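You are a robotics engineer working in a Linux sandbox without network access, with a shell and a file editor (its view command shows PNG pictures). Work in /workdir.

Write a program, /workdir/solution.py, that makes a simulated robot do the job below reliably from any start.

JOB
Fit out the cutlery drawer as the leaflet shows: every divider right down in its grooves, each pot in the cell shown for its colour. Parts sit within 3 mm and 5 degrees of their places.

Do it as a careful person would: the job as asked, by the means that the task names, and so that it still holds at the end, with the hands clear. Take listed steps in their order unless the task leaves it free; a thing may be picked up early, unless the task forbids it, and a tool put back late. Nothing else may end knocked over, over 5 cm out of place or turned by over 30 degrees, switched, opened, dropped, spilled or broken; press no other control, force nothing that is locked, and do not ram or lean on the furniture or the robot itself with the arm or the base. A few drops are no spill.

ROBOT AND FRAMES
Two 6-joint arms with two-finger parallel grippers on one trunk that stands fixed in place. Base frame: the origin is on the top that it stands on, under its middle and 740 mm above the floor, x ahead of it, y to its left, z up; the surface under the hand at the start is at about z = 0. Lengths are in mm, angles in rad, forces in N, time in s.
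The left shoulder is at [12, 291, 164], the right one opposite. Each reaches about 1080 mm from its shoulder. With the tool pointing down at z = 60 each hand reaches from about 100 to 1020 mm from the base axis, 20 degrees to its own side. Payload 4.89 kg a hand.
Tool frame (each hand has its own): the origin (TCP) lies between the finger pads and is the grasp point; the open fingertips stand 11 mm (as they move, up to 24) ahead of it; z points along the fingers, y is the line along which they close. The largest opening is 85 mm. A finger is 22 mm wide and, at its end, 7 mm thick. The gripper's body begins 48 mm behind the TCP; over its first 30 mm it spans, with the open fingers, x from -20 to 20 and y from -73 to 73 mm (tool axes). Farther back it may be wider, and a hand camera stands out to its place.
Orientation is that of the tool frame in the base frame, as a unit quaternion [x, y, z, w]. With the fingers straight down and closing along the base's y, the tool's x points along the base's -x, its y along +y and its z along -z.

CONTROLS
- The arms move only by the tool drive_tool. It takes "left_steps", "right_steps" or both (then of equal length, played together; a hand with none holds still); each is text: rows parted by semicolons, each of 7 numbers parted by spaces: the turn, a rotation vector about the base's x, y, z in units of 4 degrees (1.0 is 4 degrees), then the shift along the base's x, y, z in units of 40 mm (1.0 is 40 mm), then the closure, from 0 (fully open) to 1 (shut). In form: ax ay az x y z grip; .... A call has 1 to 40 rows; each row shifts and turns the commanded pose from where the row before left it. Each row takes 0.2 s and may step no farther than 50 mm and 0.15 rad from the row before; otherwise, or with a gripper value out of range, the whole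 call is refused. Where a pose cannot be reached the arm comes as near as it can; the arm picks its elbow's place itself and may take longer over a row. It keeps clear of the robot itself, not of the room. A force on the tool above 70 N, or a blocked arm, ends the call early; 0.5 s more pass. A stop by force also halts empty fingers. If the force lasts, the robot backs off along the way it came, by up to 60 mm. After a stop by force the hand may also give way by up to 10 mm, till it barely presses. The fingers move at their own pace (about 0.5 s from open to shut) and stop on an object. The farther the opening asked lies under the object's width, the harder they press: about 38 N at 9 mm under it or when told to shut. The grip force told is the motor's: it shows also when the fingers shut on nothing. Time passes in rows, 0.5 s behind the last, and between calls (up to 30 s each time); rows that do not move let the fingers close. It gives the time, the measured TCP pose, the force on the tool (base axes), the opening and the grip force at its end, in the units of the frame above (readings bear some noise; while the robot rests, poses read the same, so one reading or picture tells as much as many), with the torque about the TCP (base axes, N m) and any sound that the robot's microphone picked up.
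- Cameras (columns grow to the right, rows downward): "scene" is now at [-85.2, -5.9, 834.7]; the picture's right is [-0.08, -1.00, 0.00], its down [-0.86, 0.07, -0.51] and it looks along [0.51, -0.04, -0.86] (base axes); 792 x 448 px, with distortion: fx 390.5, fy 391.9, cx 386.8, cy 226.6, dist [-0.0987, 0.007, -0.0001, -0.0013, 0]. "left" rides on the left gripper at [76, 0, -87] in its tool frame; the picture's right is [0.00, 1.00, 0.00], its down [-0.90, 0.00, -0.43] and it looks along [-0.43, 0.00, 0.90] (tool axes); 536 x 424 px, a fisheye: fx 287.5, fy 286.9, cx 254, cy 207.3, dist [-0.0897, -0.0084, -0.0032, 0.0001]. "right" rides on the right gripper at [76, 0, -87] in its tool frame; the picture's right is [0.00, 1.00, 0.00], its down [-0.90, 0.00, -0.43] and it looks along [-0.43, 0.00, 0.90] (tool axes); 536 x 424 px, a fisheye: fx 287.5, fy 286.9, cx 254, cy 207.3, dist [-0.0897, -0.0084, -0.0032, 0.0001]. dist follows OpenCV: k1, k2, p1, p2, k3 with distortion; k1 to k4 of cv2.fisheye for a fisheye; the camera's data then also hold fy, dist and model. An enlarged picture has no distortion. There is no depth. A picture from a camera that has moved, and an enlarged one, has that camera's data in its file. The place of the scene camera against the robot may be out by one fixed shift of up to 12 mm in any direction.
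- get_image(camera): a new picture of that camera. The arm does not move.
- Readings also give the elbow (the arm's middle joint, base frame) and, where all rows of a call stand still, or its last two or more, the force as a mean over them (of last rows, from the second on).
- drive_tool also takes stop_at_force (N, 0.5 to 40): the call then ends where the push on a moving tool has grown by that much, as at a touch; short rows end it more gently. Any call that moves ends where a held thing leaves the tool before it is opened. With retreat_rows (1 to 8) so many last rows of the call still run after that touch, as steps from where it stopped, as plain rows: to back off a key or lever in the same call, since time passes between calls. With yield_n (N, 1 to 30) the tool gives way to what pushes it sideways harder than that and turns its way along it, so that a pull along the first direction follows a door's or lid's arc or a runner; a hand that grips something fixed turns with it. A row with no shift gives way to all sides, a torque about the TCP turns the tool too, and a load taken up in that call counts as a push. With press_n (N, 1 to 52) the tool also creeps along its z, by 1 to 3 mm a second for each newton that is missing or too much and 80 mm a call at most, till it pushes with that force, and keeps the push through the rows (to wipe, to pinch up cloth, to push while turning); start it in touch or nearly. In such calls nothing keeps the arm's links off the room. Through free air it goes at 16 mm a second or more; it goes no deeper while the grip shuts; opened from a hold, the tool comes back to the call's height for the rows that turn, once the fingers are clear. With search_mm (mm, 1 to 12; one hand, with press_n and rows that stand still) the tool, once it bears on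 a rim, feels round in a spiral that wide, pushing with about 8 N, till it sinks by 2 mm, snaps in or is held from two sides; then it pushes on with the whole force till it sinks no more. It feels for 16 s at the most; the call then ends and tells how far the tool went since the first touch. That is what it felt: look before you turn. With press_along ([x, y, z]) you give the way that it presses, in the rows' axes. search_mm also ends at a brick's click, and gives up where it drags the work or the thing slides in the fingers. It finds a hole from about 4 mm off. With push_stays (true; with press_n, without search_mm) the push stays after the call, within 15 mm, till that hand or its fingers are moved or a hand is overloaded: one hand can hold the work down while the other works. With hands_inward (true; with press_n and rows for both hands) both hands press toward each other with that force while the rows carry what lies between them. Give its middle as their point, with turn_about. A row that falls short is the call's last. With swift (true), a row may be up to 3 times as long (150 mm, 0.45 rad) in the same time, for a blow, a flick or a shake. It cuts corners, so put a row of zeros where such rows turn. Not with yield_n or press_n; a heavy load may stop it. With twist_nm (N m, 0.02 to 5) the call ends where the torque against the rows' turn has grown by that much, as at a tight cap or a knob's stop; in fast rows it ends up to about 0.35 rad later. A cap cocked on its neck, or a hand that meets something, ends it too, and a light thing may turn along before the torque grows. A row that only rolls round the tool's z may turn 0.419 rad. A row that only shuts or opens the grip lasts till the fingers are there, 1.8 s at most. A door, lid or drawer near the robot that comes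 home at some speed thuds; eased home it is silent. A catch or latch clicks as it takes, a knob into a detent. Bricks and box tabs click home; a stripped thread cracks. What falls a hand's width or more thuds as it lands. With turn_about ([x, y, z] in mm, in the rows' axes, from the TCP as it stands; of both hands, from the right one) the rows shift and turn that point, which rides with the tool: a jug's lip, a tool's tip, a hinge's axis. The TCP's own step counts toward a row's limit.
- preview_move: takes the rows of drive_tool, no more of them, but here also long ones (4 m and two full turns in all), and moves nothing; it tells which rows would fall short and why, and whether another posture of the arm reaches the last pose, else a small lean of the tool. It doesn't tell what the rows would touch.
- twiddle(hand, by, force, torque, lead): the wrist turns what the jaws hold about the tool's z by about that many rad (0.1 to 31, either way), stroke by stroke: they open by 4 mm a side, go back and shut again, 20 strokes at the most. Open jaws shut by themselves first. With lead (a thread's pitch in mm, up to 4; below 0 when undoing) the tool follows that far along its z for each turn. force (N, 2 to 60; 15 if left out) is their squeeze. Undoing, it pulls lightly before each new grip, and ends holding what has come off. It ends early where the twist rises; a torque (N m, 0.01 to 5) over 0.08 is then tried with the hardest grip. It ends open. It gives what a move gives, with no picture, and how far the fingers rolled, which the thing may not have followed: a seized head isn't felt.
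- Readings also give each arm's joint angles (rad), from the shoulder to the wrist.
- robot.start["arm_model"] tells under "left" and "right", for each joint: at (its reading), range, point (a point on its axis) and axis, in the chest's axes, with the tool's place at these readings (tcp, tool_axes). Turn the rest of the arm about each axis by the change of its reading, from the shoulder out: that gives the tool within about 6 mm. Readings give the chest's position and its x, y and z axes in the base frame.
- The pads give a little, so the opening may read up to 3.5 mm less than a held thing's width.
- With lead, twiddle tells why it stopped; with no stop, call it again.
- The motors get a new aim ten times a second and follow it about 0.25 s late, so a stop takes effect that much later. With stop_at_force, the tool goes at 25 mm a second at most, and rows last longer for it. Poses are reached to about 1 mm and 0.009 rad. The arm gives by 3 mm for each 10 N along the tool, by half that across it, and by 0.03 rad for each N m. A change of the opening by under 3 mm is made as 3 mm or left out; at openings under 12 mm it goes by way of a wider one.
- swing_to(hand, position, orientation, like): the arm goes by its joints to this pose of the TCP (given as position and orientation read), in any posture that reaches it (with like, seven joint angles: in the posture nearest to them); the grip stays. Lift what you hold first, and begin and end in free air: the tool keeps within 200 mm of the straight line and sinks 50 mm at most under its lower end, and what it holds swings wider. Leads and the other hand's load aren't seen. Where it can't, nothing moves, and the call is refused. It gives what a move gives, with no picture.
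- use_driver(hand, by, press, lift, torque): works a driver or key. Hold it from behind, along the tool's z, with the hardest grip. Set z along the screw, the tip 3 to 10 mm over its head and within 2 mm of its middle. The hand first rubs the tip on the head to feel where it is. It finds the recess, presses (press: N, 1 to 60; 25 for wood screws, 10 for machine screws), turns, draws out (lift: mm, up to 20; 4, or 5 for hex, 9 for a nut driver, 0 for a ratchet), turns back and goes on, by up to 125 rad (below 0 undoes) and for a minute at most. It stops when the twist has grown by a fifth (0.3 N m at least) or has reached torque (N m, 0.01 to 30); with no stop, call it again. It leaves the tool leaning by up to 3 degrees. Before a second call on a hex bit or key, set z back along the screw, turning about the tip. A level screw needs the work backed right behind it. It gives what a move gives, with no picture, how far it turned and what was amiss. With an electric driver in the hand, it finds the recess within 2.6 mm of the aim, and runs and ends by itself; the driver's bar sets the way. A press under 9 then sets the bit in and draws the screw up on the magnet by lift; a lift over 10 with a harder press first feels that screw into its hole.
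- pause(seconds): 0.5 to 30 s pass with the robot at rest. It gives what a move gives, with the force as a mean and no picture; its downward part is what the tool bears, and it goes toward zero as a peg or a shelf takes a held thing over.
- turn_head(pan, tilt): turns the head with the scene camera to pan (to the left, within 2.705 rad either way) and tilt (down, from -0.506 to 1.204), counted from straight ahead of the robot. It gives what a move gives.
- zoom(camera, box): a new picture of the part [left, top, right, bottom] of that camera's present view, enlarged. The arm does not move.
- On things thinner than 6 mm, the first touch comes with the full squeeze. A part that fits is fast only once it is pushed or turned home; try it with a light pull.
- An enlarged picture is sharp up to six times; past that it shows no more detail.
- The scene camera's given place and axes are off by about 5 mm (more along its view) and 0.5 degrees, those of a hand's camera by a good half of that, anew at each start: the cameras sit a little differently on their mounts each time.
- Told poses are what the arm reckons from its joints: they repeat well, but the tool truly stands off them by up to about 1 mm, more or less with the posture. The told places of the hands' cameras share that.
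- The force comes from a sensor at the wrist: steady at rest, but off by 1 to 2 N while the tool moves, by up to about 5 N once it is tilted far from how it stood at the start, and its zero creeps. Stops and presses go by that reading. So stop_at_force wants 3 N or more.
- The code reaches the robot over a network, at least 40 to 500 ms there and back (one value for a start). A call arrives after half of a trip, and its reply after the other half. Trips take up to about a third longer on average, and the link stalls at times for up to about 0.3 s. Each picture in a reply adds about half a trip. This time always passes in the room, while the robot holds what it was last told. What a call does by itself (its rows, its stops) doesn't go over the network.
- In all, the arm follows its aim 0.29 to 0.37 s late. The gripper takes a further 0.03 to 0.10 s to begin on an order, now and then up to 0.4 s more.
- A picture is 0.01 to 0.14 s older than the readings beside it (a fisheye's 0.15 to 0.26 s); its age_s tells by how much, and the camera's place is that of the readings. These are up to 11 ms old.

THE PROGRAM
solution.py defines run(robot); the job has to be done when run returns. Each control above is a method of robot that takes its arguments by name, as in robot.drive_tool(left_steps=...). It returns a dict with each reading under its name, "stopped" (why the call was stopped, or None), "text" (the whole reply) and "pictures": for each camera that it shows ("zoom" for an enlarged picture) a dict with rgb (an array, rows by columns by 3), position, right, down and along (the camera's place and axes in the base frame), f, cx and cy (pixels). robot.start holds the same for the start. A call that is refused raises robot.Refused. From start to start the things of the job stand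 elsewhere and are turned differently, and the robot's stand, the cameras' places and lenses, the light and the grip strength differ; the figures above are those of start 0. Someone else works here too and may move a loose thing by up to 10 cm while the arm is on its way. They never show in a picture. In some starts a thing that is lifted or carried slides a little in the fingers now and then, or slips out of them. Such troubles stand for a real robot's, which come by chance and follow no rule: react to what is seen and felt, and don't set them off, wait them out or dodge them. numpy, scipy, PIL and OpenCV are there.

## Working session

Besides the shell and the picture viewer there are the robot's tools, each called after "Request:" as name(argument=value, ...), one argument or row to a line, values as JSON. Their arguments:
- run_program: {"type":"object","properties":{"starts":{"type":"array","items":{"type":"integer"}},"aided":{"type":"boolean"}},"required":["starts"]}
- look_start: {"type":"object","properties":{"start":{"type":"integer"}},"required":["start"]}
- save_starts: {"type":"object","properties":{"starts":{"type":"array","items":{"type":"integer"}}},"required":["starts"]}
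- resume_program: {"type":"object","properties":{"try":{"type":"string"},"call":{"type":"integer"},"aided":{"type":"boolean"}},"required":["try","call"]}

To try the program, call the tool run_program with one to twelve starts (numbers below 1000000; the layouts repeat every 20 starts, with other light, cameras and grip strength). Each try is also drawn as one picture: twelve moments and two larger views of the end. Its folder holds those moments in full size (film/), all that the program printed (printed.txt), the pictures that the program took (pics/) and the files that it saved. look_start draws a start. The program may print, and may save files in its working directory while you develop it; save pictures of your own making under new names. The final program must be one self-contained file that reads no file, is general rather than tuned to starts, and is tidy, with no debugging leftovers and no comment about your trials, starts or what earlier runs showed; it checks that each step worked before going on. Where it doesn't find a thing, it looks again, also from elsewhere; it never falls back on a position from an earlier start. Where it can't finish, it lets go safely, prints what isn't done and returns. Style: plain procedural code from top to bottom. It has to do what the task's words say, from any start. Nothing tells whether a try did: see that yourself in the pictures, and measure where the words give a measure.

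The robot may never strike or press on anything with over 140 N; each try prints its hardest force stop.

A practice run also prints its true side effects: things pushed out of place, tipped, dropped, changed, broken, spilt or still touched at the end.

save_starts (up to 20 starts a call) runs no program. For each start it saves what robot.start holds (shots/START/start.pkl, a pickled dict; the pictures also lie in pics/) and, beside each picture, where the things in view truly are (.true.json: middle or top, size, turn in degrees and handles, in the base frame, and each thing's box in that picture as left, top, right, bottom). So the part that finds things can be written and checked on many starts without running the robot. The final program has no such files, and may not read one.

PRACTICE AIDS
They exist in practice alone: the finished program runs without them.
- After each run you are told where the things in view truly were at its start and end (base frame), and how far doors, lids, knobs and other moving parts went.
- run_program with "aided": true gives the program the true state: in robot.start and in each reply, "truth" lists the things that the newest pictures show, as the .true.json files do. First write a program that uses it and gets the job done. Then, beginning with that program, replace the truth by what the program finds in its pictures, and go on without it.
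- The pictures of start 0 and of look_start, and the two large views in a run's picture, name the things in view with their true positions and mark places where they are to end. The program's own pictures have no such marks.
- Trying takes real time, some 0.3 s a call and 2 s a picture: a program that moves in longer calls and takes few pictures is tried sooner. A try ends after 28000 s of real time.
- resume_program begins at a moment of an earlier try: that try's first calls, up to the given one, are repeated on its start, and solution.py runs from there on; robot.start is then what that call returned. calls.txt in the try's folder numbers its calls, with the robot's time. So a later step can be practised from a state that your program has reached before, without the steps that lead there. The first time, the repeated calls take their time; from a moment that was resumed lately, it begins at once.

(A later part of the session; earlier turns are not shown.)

```bash
cd /workdir; ls; wc -l src/*.py; cat build.sh
```

```text
bak1
bak2
bak3
base.py
build.sh
cal.pkl
collect.py
dev.py
fallen.pkl
fit0.py
fits.pkl
ims19.pkl
ims9.pkl
lib0.py
o1.txt
o2.txt
outlines_old.py
pics
runs
sheet.py
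shots
show.py
solution.py
src
start0
summ.py
survey_aided.py
t1.py
t10.py
t11.py
t12.py
t13.py
t14.py
t15.py
t16.py
t17.py
t18.py
t19.py
t2.py
t3.py
t4.py
t5.py
t6.py
t7.py
t8.py
t9.py
v
wrap.py
x_all.py
x_drop1.py
x_drop2.py
x_res.py
x_t.py
  196 src/a_geometry.py
  135 src/b_motion.py
  293 src/c_vision.py
  137 src/d_find.py
   67 src/e_parts.py
  143 src/e_parts2.py
  501 src/f_job.py
 1472 total
#!/bin/bash
cd /workdir; cat src/[a-y]_*.py wrap.py $1 > solution.py; python -c "import ast;ast.parse(open('solution.py').read())"; wc -l solution.py
```

```bash
cd /workdir; cat src/a_geometry.py src/b_motion.py
```

```text
"""Fit out a cutlery drawer as its leaflet shows.

Everything is located by fitting edge models to camera pictures. Lengths are in mm, angles in
degrees, and a pose is a 4x4 matrix in the base frame. A "thing" is a dict with a kind and a pose.
"""
from contextlib import suppress
from itertools import islice, permutations, product
from types import SimpleNamespace

import cv2
import numpy as np
from numpy.linalg import inv, norm
from scipy.spatial.transform import Rotation

# The kit. The drawer's frame lies in the middle of its floor, x to the back and y to the left.
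# A part's frame lies in its middle, x along its length and z up.
BOARD_TOP = 12
FLOOR_TOP = 20
WALL_HEIGHT = 56
LANE_WIDTH = 77.5
LANES = LANE_WIDTH * np.array([1.5, 0.5, -0.5, -1.5])
SHORT_X, CROSS_X, POT_X = -40, 58, 91.5
SIZES = {
    "lengthwise divider": (247, 10, 50),
    "cross divider": (307, 10, 50),
    "short divider": (71, 10, 50),
    "green pot": (65, 54, 54),
    "white pot": (65, 54, 54),
}

SIDES = {"left": 1, "right": -1}
TRAVEL_HEIGHT = 165
STATIONS = (((0, 40, 240), 100), ((20, 0, 180), 0), ((0, -40, 220), -100))  # for views of the drawer
POT_FALL = 32  # the fingers round a pot stop on its cell's rim, so it sinks the rest of the way by itself
HANDOVER_COST = 4  # the best grip costs 0
LIKELY, SURE = 0.5, 0.58  # merits of a fit, which run from 0 to 1

state = SimpleNamespace()


class Mishap(Exception):
    """A step went wrong, but another attempt may put it right."""


class Unfinished(Exception):
    """The job cannot be carried on."""


# ---------------------------------------------------------------- geometry

def frame(position=(0, 0, 0), turn=(0, 0, 0)):
    """Pose from a position and a rotation vector."""
    pose = np.eye(4)
    pose[:3, :3] = Rotation.from_rotvec(turn, degrees=True).as_matrix()
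    pose[:3, 3] = position
    return pose


def turn_of(pose):
    return Rotation.from_matrix(pose[:3, :3]).as_rotvec(degrees=True)


def twist_of(pose):
    return np.r_[pose[:3, 3], turn_of(pose)]


def apply(pose, points):
    return np.asarray(points, float) @ pose[:3, :3].T + pose[:3, 3]


def raised(pose, height):
    return frame((0, 0, height)) @ pose


def approach(tool, distance):
    return tool @ frame((0, 0, -distance))


def upright_tool(position, yaw):
    return frame(position, (0, 0, yaw)) @ frame(turn=(0, 180, 0))


def as_boxes(limits):
    """Rows of (x0, x1, y0, y1, z0, z1) as an array of low and high corners."""
    return np.sort(np.array(limits, float).reshape(-1, 3, 2), axis=2).transpose(0, 2, 1)


def points_in(boxes, count=2):
    """A grid of points through each of the boxes; with two to a side, their corners."""
    shares = np.array(list(product(np.linspace(0, 1, count), repeat=3)))
    return (boxes[:, :1] + shares * (boxes[:, 1:] - boxes[:, :1])).reshape(-1, 3)


def depth_inside(points, pose, boxes):
    """How deep each point lies inside the boxes of a body; negative outside."""
    local = apply(inv(pose), points)[:, None]
    beyond = np.maximum(boxes[:, 0] - local, local - boxes[:, 1])
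    return -(norm(beyond.clip(0), axis=2) + beyond.max(2).clip(None, 0)).min(1)


def runs(flags):
    """First and one-past-last index of each run of true values."""
    steps = np.diff(np.r_[0, flags.astype(int), 0])
    return zip(np.flatnonzero(steps > 0), np.flatnonzero(steps < 0))


def carve(solids, cuts):
    """Boxes with boxes cut out of them: gives the solid boxes that remain, and their edges."""
    every = as_boxes([*solids, *cuts])
    ticks = [np.unique(every[:, :, axis]) for axis in range(3)]
    cells = np.stack(np.meshgrid(*[(t[1:] + t[:-1]) / 2 for t in ticks], indexing="ij"), -1)
    full = np.zeros(cells.shape[:3], bool)
    for index, (low, high) in enumerate(every):
        full[((cells > low) & (cells < high)).all(-1)] = index < len(solids)
    boxes = [(*ticks[0][[i, i + 1]], *ticks[1][list(run)], *ticks[2][[k, k + 1]])
             for i, k in np.argwhere(full.any(1)) for run in runs(full[i, :, k])]
    edges = []
    for axis in range(3):
        order = np.roll([0, 1, 2], -axis)
        grid = np.pad(full, 1).transpose(order)[1:-1]
        sharp = grid[:, 1:, 1:] ^ grid[:, :-1, 1:] ^ grid[:, 1:, :-1] ^ grid[:, :-1, :-1]
        edges += [[np.roll([ticks[axis][end], ticks[order[1]][j], ticks[order[2]][k]], axis) for end in run]
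                  for j, k in np.argwhere(sharp.any(0)) for run in runs(sharp[:, j, k])]
    return boxes, edges


def pot_shape():
    """A pot is rounded, so its edges show as rings and posts a little off its box."""
    boxes, _ = carve([(-30.8, 30.8, -25.3, 25.3, -26.4, 26.4)], [(-29.7, 29.7, -24.2, 24.2, -24.2, 30)])
    edges = [[(a * 31.3, b * 25.8, -20), (a * 31.3, b * 25.8, 20)] for a, b in product((-1, 1), repeat=2)]
    for (inset, z), side in product(((-0.3, 26.4), (2.9, 26.4), (1.7, -26.4), (2.8, -24.2)), (-1, 1)):
        x, y = 32.5 - inset, 27 - inset
        edges += [[(-27, side * y, z), (27, side * y, z)], [(side * x, -21.5, z), (side * x, 21.5, z)]]
    return boxes, edges


def build_models():
    """For each kind of thing its solid boxes, its edges cut into short pieces, and where its colour shows."""
    ribs = LANE_WIDTH * np.array([-1, 0, 1])
    shapes = {
        "drawer": carve([(-132, 132, -162, 162, -8, WALL_HEIGHT), (-150, -132, -175, 175, -8, 72)],
                        [(-120, 120, -150, 150, 0, 60),
                         (SHORT_X - 5.4, SHORT_X + 5.4, -152.65, 152.65, 0, 60),
                         (CROSS_X - 5.4, CROSS_X + 5.4, -154.5, 154.5, 0, 60),
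                         *[(-124.5, 124.5, y - 5.4, y + 5.4, 0, 60) for y in ribs]]),
        "lengthwise divider": carve([(-123.5, 123.5, -5, 5, -25, 25)],
                                    [(CROSS_X - 6, CROSS_X + 6, -6, 6, 0, 30),
                                     (SHORT_X - 5.4, SHORT_X + 5.4, 2.35, 6, -30, 30),
                                     (SHORT_X - 5.4, SHORT_X + 5.4, -2.35, -6, -30, 30)]),
        "cross divider": carve([(-153.5, 153.5, -5, 5, -25, 25)], [(x - 6, x + 6, -6, 6, -30, 0) for x in ribs]),
        "short divider": carve([(-35.5, 35.5, -5, 5, -25, 25)], []),
        "green pot": pot_shape(),
        "white pot": pot_shape(),
    }
    models = {}
    for kind, (boxes, edges) in shapes.items():
        middles, halves, weights = [], [], []
        for first, last in np.array(edges, float):
            count = max(1, int(norm(last - first) / 6))
            middles += [first + (index + 0.5) / count * (last - first) for index in range(count)]
            halves += [0.35 / count * (last - first)] * count
            weights += [min(1, 2 / np.sqrt(count))] * count
        core = np.array(list(product(np.linspace(-0.4, 0.4, 5), (-0.3, 0.3), (-0.3, 0.3))))
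        models[kind] = {"boxes": as_boxes(boxes), "middles": np.array(middles), "halves": np.array(halves),
                        "weights": np.array(weights), "core": core * SIZES.get(kind, (150, 300, 0)),
                        "colour": "brown" if "divider" in kind else kind.split()[0] if "pot" in kind else "any"}
    return models


MODELS = build_models()
CUBE_TURNS = [frame(turn=turn) for turn in sorted(Rotation.create_group("O").as_rotvec(degrees=True), key=norm)]
ROLLS = np.array([frame(turn=(roll, 0, 0)) for roll in range(0, 360, 8)])
HALF_TURNS = [np.diag(signs) for signs in ((1., 1, 1, 1), (-1., -1, 1, 1), (1., -1, -1, 1), (-1., 1, -1, 1))]
SYMMETRIES = {kind: HALF_TURNS[:{"lengthwise divider": 1, "short divider": 4}.get(kind, 2)] for kind in SIZES}


def hull(kind):
    """The boxes that a thing fills, a part's hollows included."""
    return as_boxes([np.outer(SIZES[kind], (-0.5, 0.5)).ravel()]) if kind in SIZES else MODELS[kind]["boxes"]


def fingertip(opening):
    """How far the fingertips stand ahead of the TCP."""
    return np.sqrt(57 ** 2 - (opening / 2 - 6.5) ** 2) - 33


def gripper_boxes(opening):
    """The gripper in the tool frame; the camera's housing comes last."""
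    tip, pad = fingertip(opening), opening / 2
    fingers = [(-11, 11, pad, pad + 7, tip - 38, tip),
               (-9, 9, pad + 7, pad + 13, tip - 45, tip - 6),
               (-19, 19, pad + 1, pad + 31, tip - 58, tip - 39),
               (-20, 20, 0.6 * pad, 62 + 0.25 * pad, -95, tip - 55)]
    mirrored = [(x0, x1, -y0, -y1, z0, z1) for x0, x1, y0, y1, z0, z1 in fingers]
    return as_boxes([*fingers, *mirrored, (-20, 20, -30, 30, -95, -48), (-40, 40, -45, 45, -300, -80),
                     (-58, -38, -14, 14, -125, -80), (40, 100, -15, 15, -115, -75)])


# ---------------------------------------------------------------- moving

def tool_pose(hand):
    pose = frame(state.reading[hand + "_position"])
    pose[:3, :3] = Rotation.from_quat(state.reading[hand + "_orientation"]).as_matrix()
    return pose


def opening_of(hand):
    return state.reading[hand + "_width"]


def other_hand(hand):
    return "right" if hand == "left" else "left"


def held_part(hand):
    grip = state.held[hand]
    return {"kind": grip["kind"], "pose": tool_pose(hand) @ inv(grip["pose"])}


def heading(hand, pose):
    """The tool's yaw at which the wrist stands in the middle of its range."""
    x, y, _ = apply(pose, (0, 0, -200)) - (60, 420 * SIDES[hand], 0)
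    return np.degrees(np.arctan2(y, x) + SIDES[hand] * np.arcsin(min(1, 127 / np.hypot(x, y))))


def split(hand, pose):
    """A tool pose as position, lean and yaw, the yaw counted within the wrist's range."""
    lean = np.cross((0, 0, -1), pose[:3, 2])
    lean *= np.degrees(np.arctan2(norm(lean), -pose[2, 2])) / (norm(lean) + 1e-12)
    yaw, middle = turn_of(frame(turn=-lean) @ pose @ frame(turn=(0, 180, 0)))[2], heading(hand, pose)
    return np.r_[pose[:3, 3], lean[:2], middle + (yaw - middle + 180) % 360 - 180]


def wrist_turn(hand, pose):
    return split(hand, pose)[5] - heading(hand, pose)


def way_between(hand, first, last, pace, turn_pace):
    """Evenly spaced tool poses from one pose to another."""
    first, last = split(hand, first), split(hand, last)
    count = int(max(norm((last - first)[:3]) / pace, norm((last - first)[3:]) / turn_pace)) + 1
    return [frame(step[:3], (*step[3:5], 0)) @ upright_tool((0, 0, 0), step[5])
            for step in np.linspace(first, last, count + 1)[1:]]


def rows_through(hand, poses):
    rows = [(*turn_of(pose @ inv(last)) / 4, *(pose - last)[:3, 3] / 40, state.closure[hand])
            for last, pose in zip([tool_pose(hand), *poses], poses)]
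    return {hand + "_steps": "; ".join(" ".join(f"{value:.5f}" for value in row) for row in rows)}


def reachable(hand, *poses):
    """Whether the hand can go through these poses one after the other."""
    way = [tool_pose(hand)]
    for pose in poses:
        way += way_between(hand, way[-1], pose, 200, 60)
    with suppress(state.robot.Refused):
        return (all(abs(wrist_turn(hand, pose)) < 165 for pose in poses)
                and "fall short" not in state.robot.preview_move(**rows_through(hand, way[1:]))["text"])
    return False


def drive(hand, poses, **options):
    """Go through poses, one to a row; tell whether nothing stopped that."""
    start = tool_pose(hand)
    state.reading = state.robot.drive_tool(**rows_through(hand, poses), **options)
    stopped = state.reading["stopped"] or ""
    for holder, grip in state.held.items():
        if opening_of(holder) < grip["width"] - 5 or (holder == hand and "left the tool" in stopped):
            back = (start - tool_pose(hand))[:3, 3] * (holder == hand)
            state.astray = held_part(holder)["pose"][:3, 3] + back * 70 / max(70, norm(back))  # the loss is felt late
            del state.held[holder]
            raise Mishap(f"a {grip['kind']} slipped out of the fingers")
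    return not stopped


def move(hand, goal, pace=28, **options):
    """Go straight to a pose; tell whether nothing stopped that."""
    way = way_between(hand, tool_pose(hand), goal, pace, 6.5) + [goal]
    return all(drive(hand, way[first:first + 40], **options) for first in range(0, len(way), 40))


def feel_to(hand, goal, force=6, pace=5):
    """Go slowly toward a pose, up to a touch; tell whether the way was free."""
    return move(hand, goal, pace, stop_at_force=force)


def at_height(pose, height):
    return raised(pose, height - pose[2, 3])


def travel(hand, goal, height=TRAVEL_HEIGHT):
    """Go to a pose in free air, by a way that keeps above everything on the top."""
    here = tool_pose(hand)
    if grip := state.held.get(hand):
        corners = apply(inv(grip["pose"]), points_in(hull(grip["kind"])))
        height = max(height, *[115 - min(corners @ pose[2, :3]) for pose in [here, *way_between(hand, here, goal, 200, 20)]])
    way = [at_height(here, height)] * int(here[2, 3] < height - 5) + [at_height(goal, max(height, goal[2, 3]))]
    for pose in way + [goal] * int(goal[2, 3] < height):
        if not move(hand, pose):
            raise Mishap("the arm met something on its way")


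def settle(hand, goal, half_length):
    """Bring the hand to a pose more exactly than one move does, by hops that free the joints' play."""
    for _ in range(6):
        error = inv(goal) @ tool_pose(hand)
        sway = abs(np.radians(turn_of(error)[2])) * half_length
        if abs(error[1, 3]) + sway < 0.3 and abs(error[0, 3]) < 0.5:
            break
        drive(hand, [raised(goal, 12) @ frame(turn=(0, 0, 3.5 * (sway > 0.15))), goal, goal])


def set_opening(hand, opening):
    state.closure[hand] = float(np.clip(1 - opening / 85, 0, 1))
    drive(hand, [tool_pose(hand)] * 2)


def park(hand):
    """Take a hand out to its side, clear of the work and of the scene camera's view."""
    rest = upright_tool((560, 650 * SIDES[hand], 370), 0)
    if norm((tool_pose(hand) - rest)[:3, 3]) > 20:
        if tool_pose(hand)[2, 2] > -0.95:
            move(hand, approach(tool_pose(hand), 90))
        travel(hand, rest, 340)


def use(hand):
    """Clear the room for a hand."""
    state.hand = hand
    park(other_hand(hand))
```

```bash
cd /workdir; cat src/c_vision.py src/d_find.py
```

```text
# ---------------------------------------------------------------- pictures

def make_view(camera, picture):
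    """A picture with its camera's pose and the grippers that may hide things in it."""
    told = np.eye(4)
    told[:3] = np.column_stack([picture[key] for key in ("right", "down", "along", "position")])
    hands = [(tool_pose(hand), gripper_boxes(opening_of(hand))[:-1 if hand == camera else None])
             for hand in SIDES]
    image = cv2.GaussianBlur(picture["rgb"].astype(np.float32), (0, 0), 0.7)
    return dict(picture, image=image, unexplained=np.ones(image.shape[:2], np.float32), mount=state.mounts[camera], told=told, pose=np.eye(4), hands=hands)


def look(camera):
    view = make_view(camera, state.robot.get_image(camera=camera)["pictures"][camera])
    if camera == "scene":
        state.scene = view
    return view


def look_from(hand, pose):
    """A view of a hand's camera from a tool pose, or from as near to it as the arm reaches."""
    for _ in range(8 * (abs(twist_of(inv(pose) @ tool_pose(hand))).max() > 5)):
        if reachable(hand, pose):
            travel(hand, pose)
            break
        pose = frame(0.12 * ((480, 200 * SIDES[hand], 260) - pose[:3, 3])) @ pose
    return look(hand)


def zoom_on(points, margin=12):
    """An enlarged view of the scene camera that shows these points."""
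    pixels, size = project(state.scene, points), np.array(state.scene["image"].shape[1::-1])
    low = (pixels.min(0) - margin).clip(0, size - 30)
    box = np.r_[low, (pixels.max(0) + margin).clip(low + 30, size)]
    return make_view("scene", state.robot.zoom(camera="scene", box=box.tolist())["pictures"]["zoom"])


def eye_of(view):
    """The camera's pose: as told, corrected for its mount and for this one view."""
    return view["told"] @ view["mount"]["pose"] @ view["pose"]


def project(view, points):
    local = apply(inv(eye_of(view)), points)
    depth = np.maximum(local[..., 2], 1e-3)
    x, y = local[..., 0] / depth, local[..., 1] / depth
    r2 = x * x + y * y + 1e-12
    if view.get("model") == "fisheye":
        angle = np.arctan(np.sqrt(r2))
        scale = angle * np.polyval([*view["dist"][::-1], 1], angle * angle) / np.sqrt(r2)
        x, y = x * scale, y * scale
    elif "dist" in view:
        k1, k2, p1, p2, k3 = view["dist"]
        scale = np.polyval([k3, k2, k1, 1], np.minimum(r2, 3))
        x, y = (x * scale + 2 * p1 * x * y + p2 * (r2 + 2 * x * x),
                y * scale + 2 * p2 * x * y + p1 * (r2 + 2 * y * y))
    return np.stack([view["cx"] + view["f"] * x, view["cy"] + view.get("fy", view["f"]) * y], -1)


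def in_picture(view, pixels, margin=5):
    inside = ((pixels > margin) & (pixels < np.array(view["image"].shape[1::-1]) - margin)).all(-1)
    if view.get("model") == "fisheye":
        inside &= norm(pixels - (view["cx"], view["cy"]), axis=-1) < 0.9 * view["f"]
    return inside


def sample(view, pixels):
    """Colours at a two-dimensional array of pixel positions."""
    return cv2.remap(view["image"], pixels.astype(np.float32), None, cv2.INTER_LINEAR,
                     borderMode=cv2.BORDER_REPLICATE)


def pick(view, values, pixels, outside):
    """Entries of a picture-sized array at pixel positions."""
    shown = in_picture(view, pixels)
    columns, rows = np.moveaxis(np.round(pixels * shown[..., None]).astype(int), -1, 0)
    return np.where(shown, values[rows, columns], outside)


def in_sight(view, points, things):
    """Which points lie in the picture with no thing and no gripper in front of them."""
    seen = in_picture(view, project(view, points))
    eye = eye_of(view)[:3, 3]
    for pose, boxes in view["hands"] + [(t["pose"], MODELS[t["kind"]]["boxes"]) for t in things]:
        start = apply(inv(pose), points[seen])
        ray = apply(inv(pose), eye) - start
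        length = norm(ray, axis=1, keepdims=True)
        cuts = (boxes[None] - start[:, None, None]) * (length / (ray + 1e-9))[:, None, None]
        enters, leaves = cuts.min(2).max(2).clip(0), np.minimum(cuts.max(2).min(2), length)
        seen[seen] = (leaves - enters).clip(0).sum(1) < 0.3
    return seen


# ---------------------------------------------------------------- fitting edge models

def find_edges(view, thing, others, reach):
    """Look across each visible edge piece of a thing for the real edge, up to reach mm away.

    Gives the pieces' places, how their picture moves with them (px per mm), the real edges'
    offsets (px), how distinct these are (0 to 1) and how much each piece counts.
    """
    model = MODELS[thing["kind"]]
    points = apply(thing["pose"], model["middles"])
    halves = model["halves"] @ thing["pose"][:3, :3].T
    along = project(view, points + halves) - project(view, points - halves)
    seen = in_sight(view, points, [thing, *others]) & (norm(along, axis=1) > 1.2)
    points, along = points[seen], along[seen]
    if not len(points):
        return points, points, *np.zeros((3, 0))
    across = along[:, ::-1] * (-1, 1) / norm(along, axis=1, keepdims=True)
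    pixels = project(view, points)
    slope = ((project(view, points[:, None] + 0.1 * np.eye(3)) - pixels[:, None]) * across[:, None]).sum(2) / 0.1
    reach_px = np.clip(reach * norm(slope, axis=1, keepdims=True), 1.5, 24)
    offsets = np.arange(-np.ceil(reach_px.max()) - 2, np.ceil(reach_px.max()) + 2.1, 0.5)
    lines = pixels[:, None] + offsets[:, None] * across[:, None]
    profile = np.mean([sample(view, lines + s * along[:, None]) for s in np.linspace(-0.5, 0.5, 5)], axis=0)
    step = norm(profile[:, 4:] - profile[:, :-4], axis=2) + 1e-6
    before, here, after, offsets = step[:, :-2], step[:, 1:-1], step[:, 2:], offsets[3:-3]
    peaks = (here >= after) & (here > before) & (abs(offsets) <= reach_px)
    merit = peaks * np.sqrt(here) * np.exp(-(offsets / reach_px) ** 2)
    best = np.arange(len(points)), merit.argmax(1)
    fraction = (after - before) / np.maximum(4 * here - 2 * before - 2 * after, 1e-6)
    contrast = here / (norm(profile[:, 3:-3], axis=2) + 40)
    distinct = np.clip((contrast[best] - 0.015) / 0.06, 0, 1) * peaks[best]
    return points, slope, offsets[best[1]] + 0.5 * fraction[best].clip(-1, 1), distinct, model["weights"][seen]


def refine(views, things, free, reaches, others=()):
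    """Fit the things' edges to the views by moving the free items.

    Each free item (a thing, a view or a camera mount) comes with its expected pose and with how
    far it may be off that, in three shifts and three turns. Others only hide what lies behind them.
    """
    stiffness = 1 / np.concatenate([spread for _, _, spread in free]) ** 2
    total = np.concatenate([twist_of(inv(expected) @ item["pose"]) for item, expected, _ in free])
    for reach in reaches:
        rows, offsets, weights, widths = [], [], [], []
        for view, thing in product(views, things):
            rest = [other for other in (*things, *others) if other is not thing]
            points, slope, offset, distinct, _ = find_edges(view, thing, rest, reach)
            row = np.zeros((len(points), len(free), 6))
            for index, (item, _, _) in enumerate(free):
                if item is thing or item is view or item is view["mount"]:
                    pose, sign = (thing["pose"], 1) if item is thing else (eye_of(view), -1)
                    lever = np.radians(np.cross(points - pose[:3, 3], slope))
                    row[:, index] = sign * np.hstack([slope @ pose[:3, :3], lever @ pose[:3, :3]])
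            rows.append(row.reshape(-1, len(total)))
            offsets.append(offset)
            weights.append(distinct)
            widths.append(np.maximum(0.4, 0.25 * reach * norm(slope, axis=1)))
        rows, offsets, weights, widths = map(np.concatenate, (rows, offsets, weights, widths))
        change = np.zeros(len(total))
        for loosened in (3, 2, 1.4, 1, 1):
            trust = weights / (1 + ((offsets - rows @ change) / (loosened * widths)) ** 2) / (0.6 + widths ** 2)
            change = np.linalg.solve(rows.T * trust @ rows + np.diag(stiffness),
                                     rows.T @ (trust * offsets) - stiffness * total)
        total += change
        for (item, expected, _), twist in zip(free, total.reshape(-1, 6)):
            item["pose"] = expected @ frame(twist[:3], twist[3:])


def rated(views, thing, others=()):
    """The thing with its support (the share of its visible edges that the views confirm) and its evidence."""
    confirmed, visible = 0, 4
    for view in views:
        points, slope, offset, distinct, weights = find_edges(view, thing, others, 1.2)
        weights = weights * pick(view, view["unexplained"], project(view, points), 1)
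        confirmed += weights @ (distinct * np.exp(-offset ** 2 / (1 + (0.7 * norm(slope, axis=1)) ** 2)))
        visible += weights.sum()
    return dict(thing, support=confirmed / visible, evidence=confirmed - 0.35 * visible)


def explain(views, things):
    """Mark the edges of known things in the views, so that nothing else is fitted to them."""
    for view, thing in product(views, things):
        model = MODELS[thing["kind"]]
        seen = in_sight(view, apply(thing["pose"], model["middles"]), things)
        ends = [apply(thing["pose"], (model["middles"] + side * model["halves"])[seen]) for side in (-1.5, 1.5)]
        cv2.polylines(view["unexplained"], list(np.round(project(view, np.stack(ends, 1))).astype(np.int32)), False, 0.1, 2)


# ---------------------------------------------------------------- searching

def edge_field(view, blur):
    """Complex map of edges: its size tells how distinct they are, half its angle their normal."""
    logs = np.log(view["image"] + 25)
    doubled = ((cv2.Sobel(logs, -1, 1, 0) + 1j * cv2.Sobel(logs, -1, 0, 1)) ** 2).sum(2)
    field = doubled / (abs(doubled) + 0.15) * view["unexplained"]
    return cv2.GaussianBlur(field.real, (0, 0), blur) + 1j * cv2.GaussianBlur(field.imag, (0, 0), blur)


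def variations(pose, *steps):
    """The pose shifted and turned by every combination of steps along and about its own axes."""
    return [pose @ frame(step[:3], step[3:]) for step in product(*steps)]


def apply_each(poses, points):
    return points @ poses[:, :3, :3].transpose(0, 2, 1) + poses[:, None, :3, 3]


def edge_match(view, middles, halves, blur):
    """From -1 to 1: how well the view shows an edge along each short piece, give or take blur mm."""
    first, last = project(view, middles - halves), project(view, middles + halves)
    distance = norm(middles - eye_of(view)[:3, 3], axis=-1).mean() if middles.size else 1e3
    field = pick(view, edge_field(view, blur * view["f"] / distance), (first + last) / 2, 0)
    return -(field * np.exp(-2j * np.angle((last - first) @ (1, 1j)))).real


def best_apart(scores, marks, gap, count):
    """Indices of the best scores whose marks lie at least a gap apart."""
    scores, chosen = scores.copy(), []
    while len(chosen) < count and scores.max(initial=-np.inf) > -np.inf:
        chosen.append(scores.argmax())
        scores[norm(marks - marks[chosen[-1]], axis=2).max(1) < gap] = -np.inf
    return chosen


def best_fit(views, kind, guesses, spread, reach, others=(), tries=3):
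    """Fit a thing from the guesses that match best, and give the fit with the most support."""
    guesses, model = np.array(guesses), MODELS[kind]
    middle = {"kind": kind, "pose": guesses[len(guesses) // 2]}
    match = np.zeros(len(guesses))
    for view in views:
        seen = in_sight(view, apply(middle["pose"], model["middles"]), [middle, *others])
        halves = model["halves"][seen] @ guesses[:, :3, :3].transpose(0, 2, 1)
        match += edge_match(view, apply_each(guesses, model["middles"][seen]), halves, reach / 2) @ model["weights"][seen]
    fits = []
    for index in best_apart(match, apply_each(guesses, model["middles"][::9]), 1.7 * reach, tries):
        thing = {"kind": kind, "pose": guesses[index]}
        refine(views, [thing], [(thing, thing["pose"], spread)], np.geomspace(1.5 * reach, 1.2, 4), others)
        fits.append(rated(views, thing, others))
    return max(fits, key=lambda thing: thing["support"])


def colour_likeness(colours, name):
    """From 0 to 1: how well white-balanced colours match a material."""
    red, green, blue = np.moveaxis(colours + 6, -1, 0)
    warm, verdant = (red - blue) / (red + blue), (2 * green - red - blue) / (2 * green + red + blue)
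    margin = {
        "any": np.ones_like(warm),
        "green": (verdant - 0.09) / 0.06,
        "white": np.minimum(0.085 - abs(warm), 0.06 - abs(verdant)) / 0.05,
        "brown": np.minimum(np.interp(warm, (0.03, 0.15, 0.45), (-0.5, 0.25, 0.5)), (0.06 - verdant) / 0.05),
    }[name]
    return np.clip(0.5 + margin, 0.02, 1)


def colour_seen(view, pixels, name):
    return pick(view, colour_likeness(view["image"] / view["mount"]["white"], name), pixels, 0.5)


def sweep(views, kind, rest, radius, cell):
    """Shift a thing level from a resting pose, and turn it, to where its edges and colour show.

    Gives the scores and poses of the peaks, the best first.
    """
    model = MODELS[kind]
    pieces, ways = (model[key][::2] @ rest[:3, :3].T for key in ("middles", "halves"))
    core = model["core"] @ rest[:3, :3].T
    points = np.vstack([pieces, core])
    heights, levels = np.unique(np.round(points[:, 2] / 1.25) * 1.25, return_inverse=True)
    reach, margin = int(radius / cell), int(norm(points[:, :2], axis=1).max() / cell) + 1
    axis = np.arange(-reach - margin, reach + margin + 1) * cell
    volume = np.stack(np.meshgrid(heights, axis, axis, indexing="ij")[::-1], -1) + rest[:3, 3]
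    level, upright, likeness = (np.zeros(volume.shape[:3], t) for t in (np.complex64, np.float32, np.float32))
    for view in views:
        pixels = project(view, volume)
        blur = 0.6 * cell * view["f"] / norm(eye_of(view)[:3, 3] - rest[:3, 3])
        field = pick(view, edge_field(view, blur), pixels, 0)
        up, left, ahead = np.gradient(pixels @ (1, 1j))
        normal = np.sqrt(field).conj()
        level += abs(field) * np.exp(2j * np.arctan2((normal * left).real, (normal * ahead).real))
        upright -= (field * np.exp(-2j * np.angle(up))).real
        likeness += colour_seen(view, pixels, model["colour"]) / len(views)
    best, best_yaw = np.zeros((2, 2 * reach + 1, 2 * reach + 1))
    for yaw in np.linspace(0, 180, 4 * (margin // 2), endpoint=False):
        turn = np.exp(1j * np.radians(yaw))
        corners = np.round(points[:, :2] @ (1, 1j) * turn / cell) + margin * (1 + 1j)
        windows = [np.s_[k, int(c.imag):int(c.imag) + len(best), int(c.real):int(c.real) + len(best)]
                   for k, c in zip(levels, corners)]
        phases = np.exp(-2j * np.angle(ways[:, :2] @ (1, 1j) * turn)).astype(np.complex64)
        score = sum(weight * (upright[window] if abs(way[2]) > 0.1 else -(level[window] * phase).real)
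                    for window, way, phase, weight in zip(windows, ways, phases, model["weights"][::2].astype(np.float32)))
        score *= (sum(likeness[window] for window in windows[len(pieces):]) / len(core)) ** 2
        best_yaw[score > best] = yaw
        best = np.maximum(best, score)
    peaks = np.argwhere((best == cv2.dilate(best, np.ones((5, 5)))) & (best > 0))
    found = [(best[row, column] / len(views) / model["weights"][::2].sum(),
              frame(rest[:3, 3] + cell * np.array([column - reach, row - reach, 0]), (0, 0, best_yaw[row, column]))
              @ frame(turn=turn_of(rest))) for row, column in peaks]
    return sorted(found, key=lambda entry: -entry[0])


# ---------------------------------------------------------------- the drawer, the cameras and the leaflet

def seated_at(place):
    return {"kind": place["kind"], "pose": state.drawer["pose"] @ place["pose"]}


def fixtures():
    """The drawer and the parts that sit in it."""
    return [state.drawer] + [seated_at(place) for place in state.places if place["filled"]]


def behind_leaflet(points):
    """How far points lie within the space that is left to the leaflet; negative outside it."""
    x, y, z = np.moveaxis(apply(inv(state.drawer["pose"]), points), -1, 0)
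    return np.minimum(x - 205 - 0.35 * z, 230 - abs(y - state.leaflet_y))


def level_pose(pose):
    return frame((*pose[:2, 3], FLOOR_TOP), (0, 0, turn_of(pose)[2]))


def scene_views():
    """Views of the scene camera: first as it stands, then with the head turned other ways."""
    yield look("scene")
    for pan, tilt in ((0, 0.9), (0.25, 1), (-0.25, 1)):
        state.reading = state.robot.turn_head(pan=pan, tilt=tilt)
        yield look("scene")


def find_drawer():
    """Find the drawer roughly with the scene camera."""
    for scene in scene_views():
        for _, pose in sweep([scene], "drawer", frame((380, 0, FLOOR_TOP), (0, 0, -90)), 240, 4)[:2]:
            view, shifts = zoom_on(apply(pose, MODELS["drawer"]["middles"])), range(-24, 25, 4)
            guesses = variations(pose, shifts, shifts, [0], [0], [0], (-2, 0, 2))
            fit = best_fit([view], "drawer", guesses, (10, 10, 10, 0.5, 0.5, 3), 4)
            if fit["support"] > 0.6:
                state.drawer = {"kind": "drawer", "pose": level_pose(fit["pose"])}
                return
    raise Unfinished("the drawer was not found")


def align_view(view, doubt):
    """Correct one view's pose so that the drawer shows where it is known to be; give the support."""
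    (drawer, *parts), eye = fixtures(), eye_of(view)
    shifts = np.linspace(-doubt, doubt, 2 * int(doubt / 3) + 1)
    guesses = variations(drawer["pose"], shifts, shifts, shifts[1::3], [0], [0], [0])
    seen = best_fit([view], "drawer", guesses, (6, 6, 6, 0.5, 0.5, 1.5), 3, parts)
    view["pose"] = view["pose"] @ inv(eye) @ drawer["pose"] @ inv(seen["pose"]) @ eye
    return seen["support"]


def floor_colour(view):
    """The colour of the empty drawer's grey floor, scaled to a mean of one."""
    points = apply(state.drawer["pose"], list(product(range(-60, 91, 10), range(-110, 111, 10), [0])))
    colour = np.percentile(sample(view, project(view, points[None]))[0], 25, axis=0)
    return colour / colour.mean()


def calibrate_hand(hand):
    """Find from views of the drawer where it stands, and how the hand's camera sits on its mount."""
    drawer, mount = state.drawer, state.mounts[hand]
    for shift in (0, 20, -20):
        views = [look_from(hand, drawer["pose"] @ frame((shift, 0, shift)) @ upright_tool(position, yaw))
                 for position, yaw in STATIONS]
        views = [view for view in views if align_view(view, 27) > 0.6]
        if len(views) == len(STATIONS):
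            free = [(drawer, drawer["pose"], (15, 15, 0.3, 0.05, 0.05, 1.5)), (mount, np.eye(4), (3, 3, 5, 0.4, 0.4, 0.4))]
            free += [(view, np.eye(4), (0.4, 0.4, 0.4, 0.05, 0.05, 0.05)) for view in views]
            refine(views, [drawer], free, (1.5, 3, 2, 1.2, 1.2))
            mount["white"] = np.mean([floor_colour(view) for view in views], axis=0)
            note("calibrated", hand, twist_of(drawer["pose"]), twist_of(mount["pose"]), [round(rated([view], drawer)["support"], 2) for view in views])
            if min(rated([view], drawer)["support"] for view in views) > 0.6:
                return
        park(hand)
        find_drawer()
        drawer = state.drawer
    raise Unfinished(f"the {hand} camera could not make out the drawer")


def calibrate_scene():
    view = zoom_on(apply(state.drawer["pose"], MODELS["drawer"]["middles"]))
    align_view(view, 27)
    view["mount"].update(white=floor_colour(view), pose=view["mount"]["pose"] @ view["pose"])


def find_plan(view):
    """Find the leaflet's plan of the drawer, on a sheet that leans back behind the drawer.

    Gives how well it matches, and the place on that sheet of each point of the drawn drawer.
    """
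    def sheet(pixels):
        left, up = 450 - pixels[..., 0], 330 - pixels[..., 1]
        return apply(state.drawer["pose"], np.stack([210 + 0.35 * up, left, 0.94 * up], -1))

    pixels = project(view, sheet(np.stack(np.meshgrid(np.arange(900.0), np.arange(420.0)), -1)))
    wooden = colour_likeness(sample(view, pixels) / view["mount"]["white"], "brown") * in_picture(view, pixels)
    y, x = np.meshgrid(np.arange(180, -181, -3), np.arange(135, -121, -3))
    lines = (abs(y) > 150) | (x > 120) | (abs(x - CROSS_X) < 5) | (abs(abs(y % LANE_WIDTH) - LANE_WIDTH / 2) > 33.7)
    drawing = cv2.GaussianBlur((lines & (abs(y) < 163) & (x < 133)).astype(np.float32), (0, 0), 1)
    grain = 0.2 * (np.indices((500, 1000)).sum(0) % 2).astype(np.float32)  # keeps blank areas from matching
    matches = []
    for turn, wide, high in product(range(-12, 13, 2), np.geomspace(0.75, 1.15, 12), (0.9, 1, 1.1)):
        warp = np.diag([wide, wide * high]) @ cv2.getRotationMatrix2D((450, 210), turn, 1)
        upright = cv2.warpAffine(wooden.astype(np.float32), warp, grain.shape[::-1]) + grain
        _, score, _, corner = cv2.minMaxLoc(cv2.matchTemplate(upright, drawing, cv2.TM_CCOEFF_NORMED))
        matches.append((score, corner, warp))
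    score, corner, warp = max(matches, key=lambda match: match[0])
    drawn = np.stack([corner[0] + (180 - y) / 3, corner[1] + (135 - x) / 3, np.ones(x.shape)], -1)
    return score, x, y, sheet(drawn @ cv2.invertAffineTransform(warp).T)


def read_leaflet():
    """The places in the drawer, each with the kind of its part and the leaflet's step that fills it."""
    around = apply(state.drawer["pose"], list(product((200, 330), (-420, 420), (0, 270))))
    for _ in scene_views():
        score, x, y, points = find_plan(zoom_on(around))
        view = zoom_on(points.reshape(-1, 3), 25)
        colours = sample(view, project(view, points)) / view["mount"]["white"]
        green, white, brown = (colour_likeness(colours, name) for name in ("green", "white", "brown"))
        pots, shorts = [], []
        for lane in LANES:
            middle = abs(y - lane) < 18
            pots.append((green - white)[middle & (abs(x - POT_X) < 12)].mean())
            shorts.append(np.where(middle & (abs(x - SHORT_X) < 20), brown, 0).sum(1).max() / middle[0].sum())
        note("plan", score, np.round(pots, 2), np.round(shorts, 2))
        if score > 0.5 and min(map(abs, pots)) > 0.3 and min(abs(share - 0.45) for share in shorts) > 0.15:
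            state.leaflet_y = apply(inv(state.drawer["pose"]), points)[..., 1].mean() + 110
            places = [(2, "lengthwise divider", (0, y, 25), 0) for y in (-LANE_WIDTH, 0, LANE_WIDTH)]
            places += [(3, "cross divider", (CROSS_X, 0, 25), 90)]
            places += [(4, "short divider", (SHORT_X, y, 25), 90) for y, share in zip(LANES, shorts) if share > 0.45]
            places += [(5, "green pot" if tint > 0 else "white pot", (POT_X, y, 27), 90) for y, tint in zip(LANES, pots)]
            return [{"step": step, "kind": kind, "pose": frame(middle, (0, 0, yaw)), "filled": False}
                    for step, kind, middle, yaw in places]
    raise Unfinished("the leaflet's plan could not be read")
```

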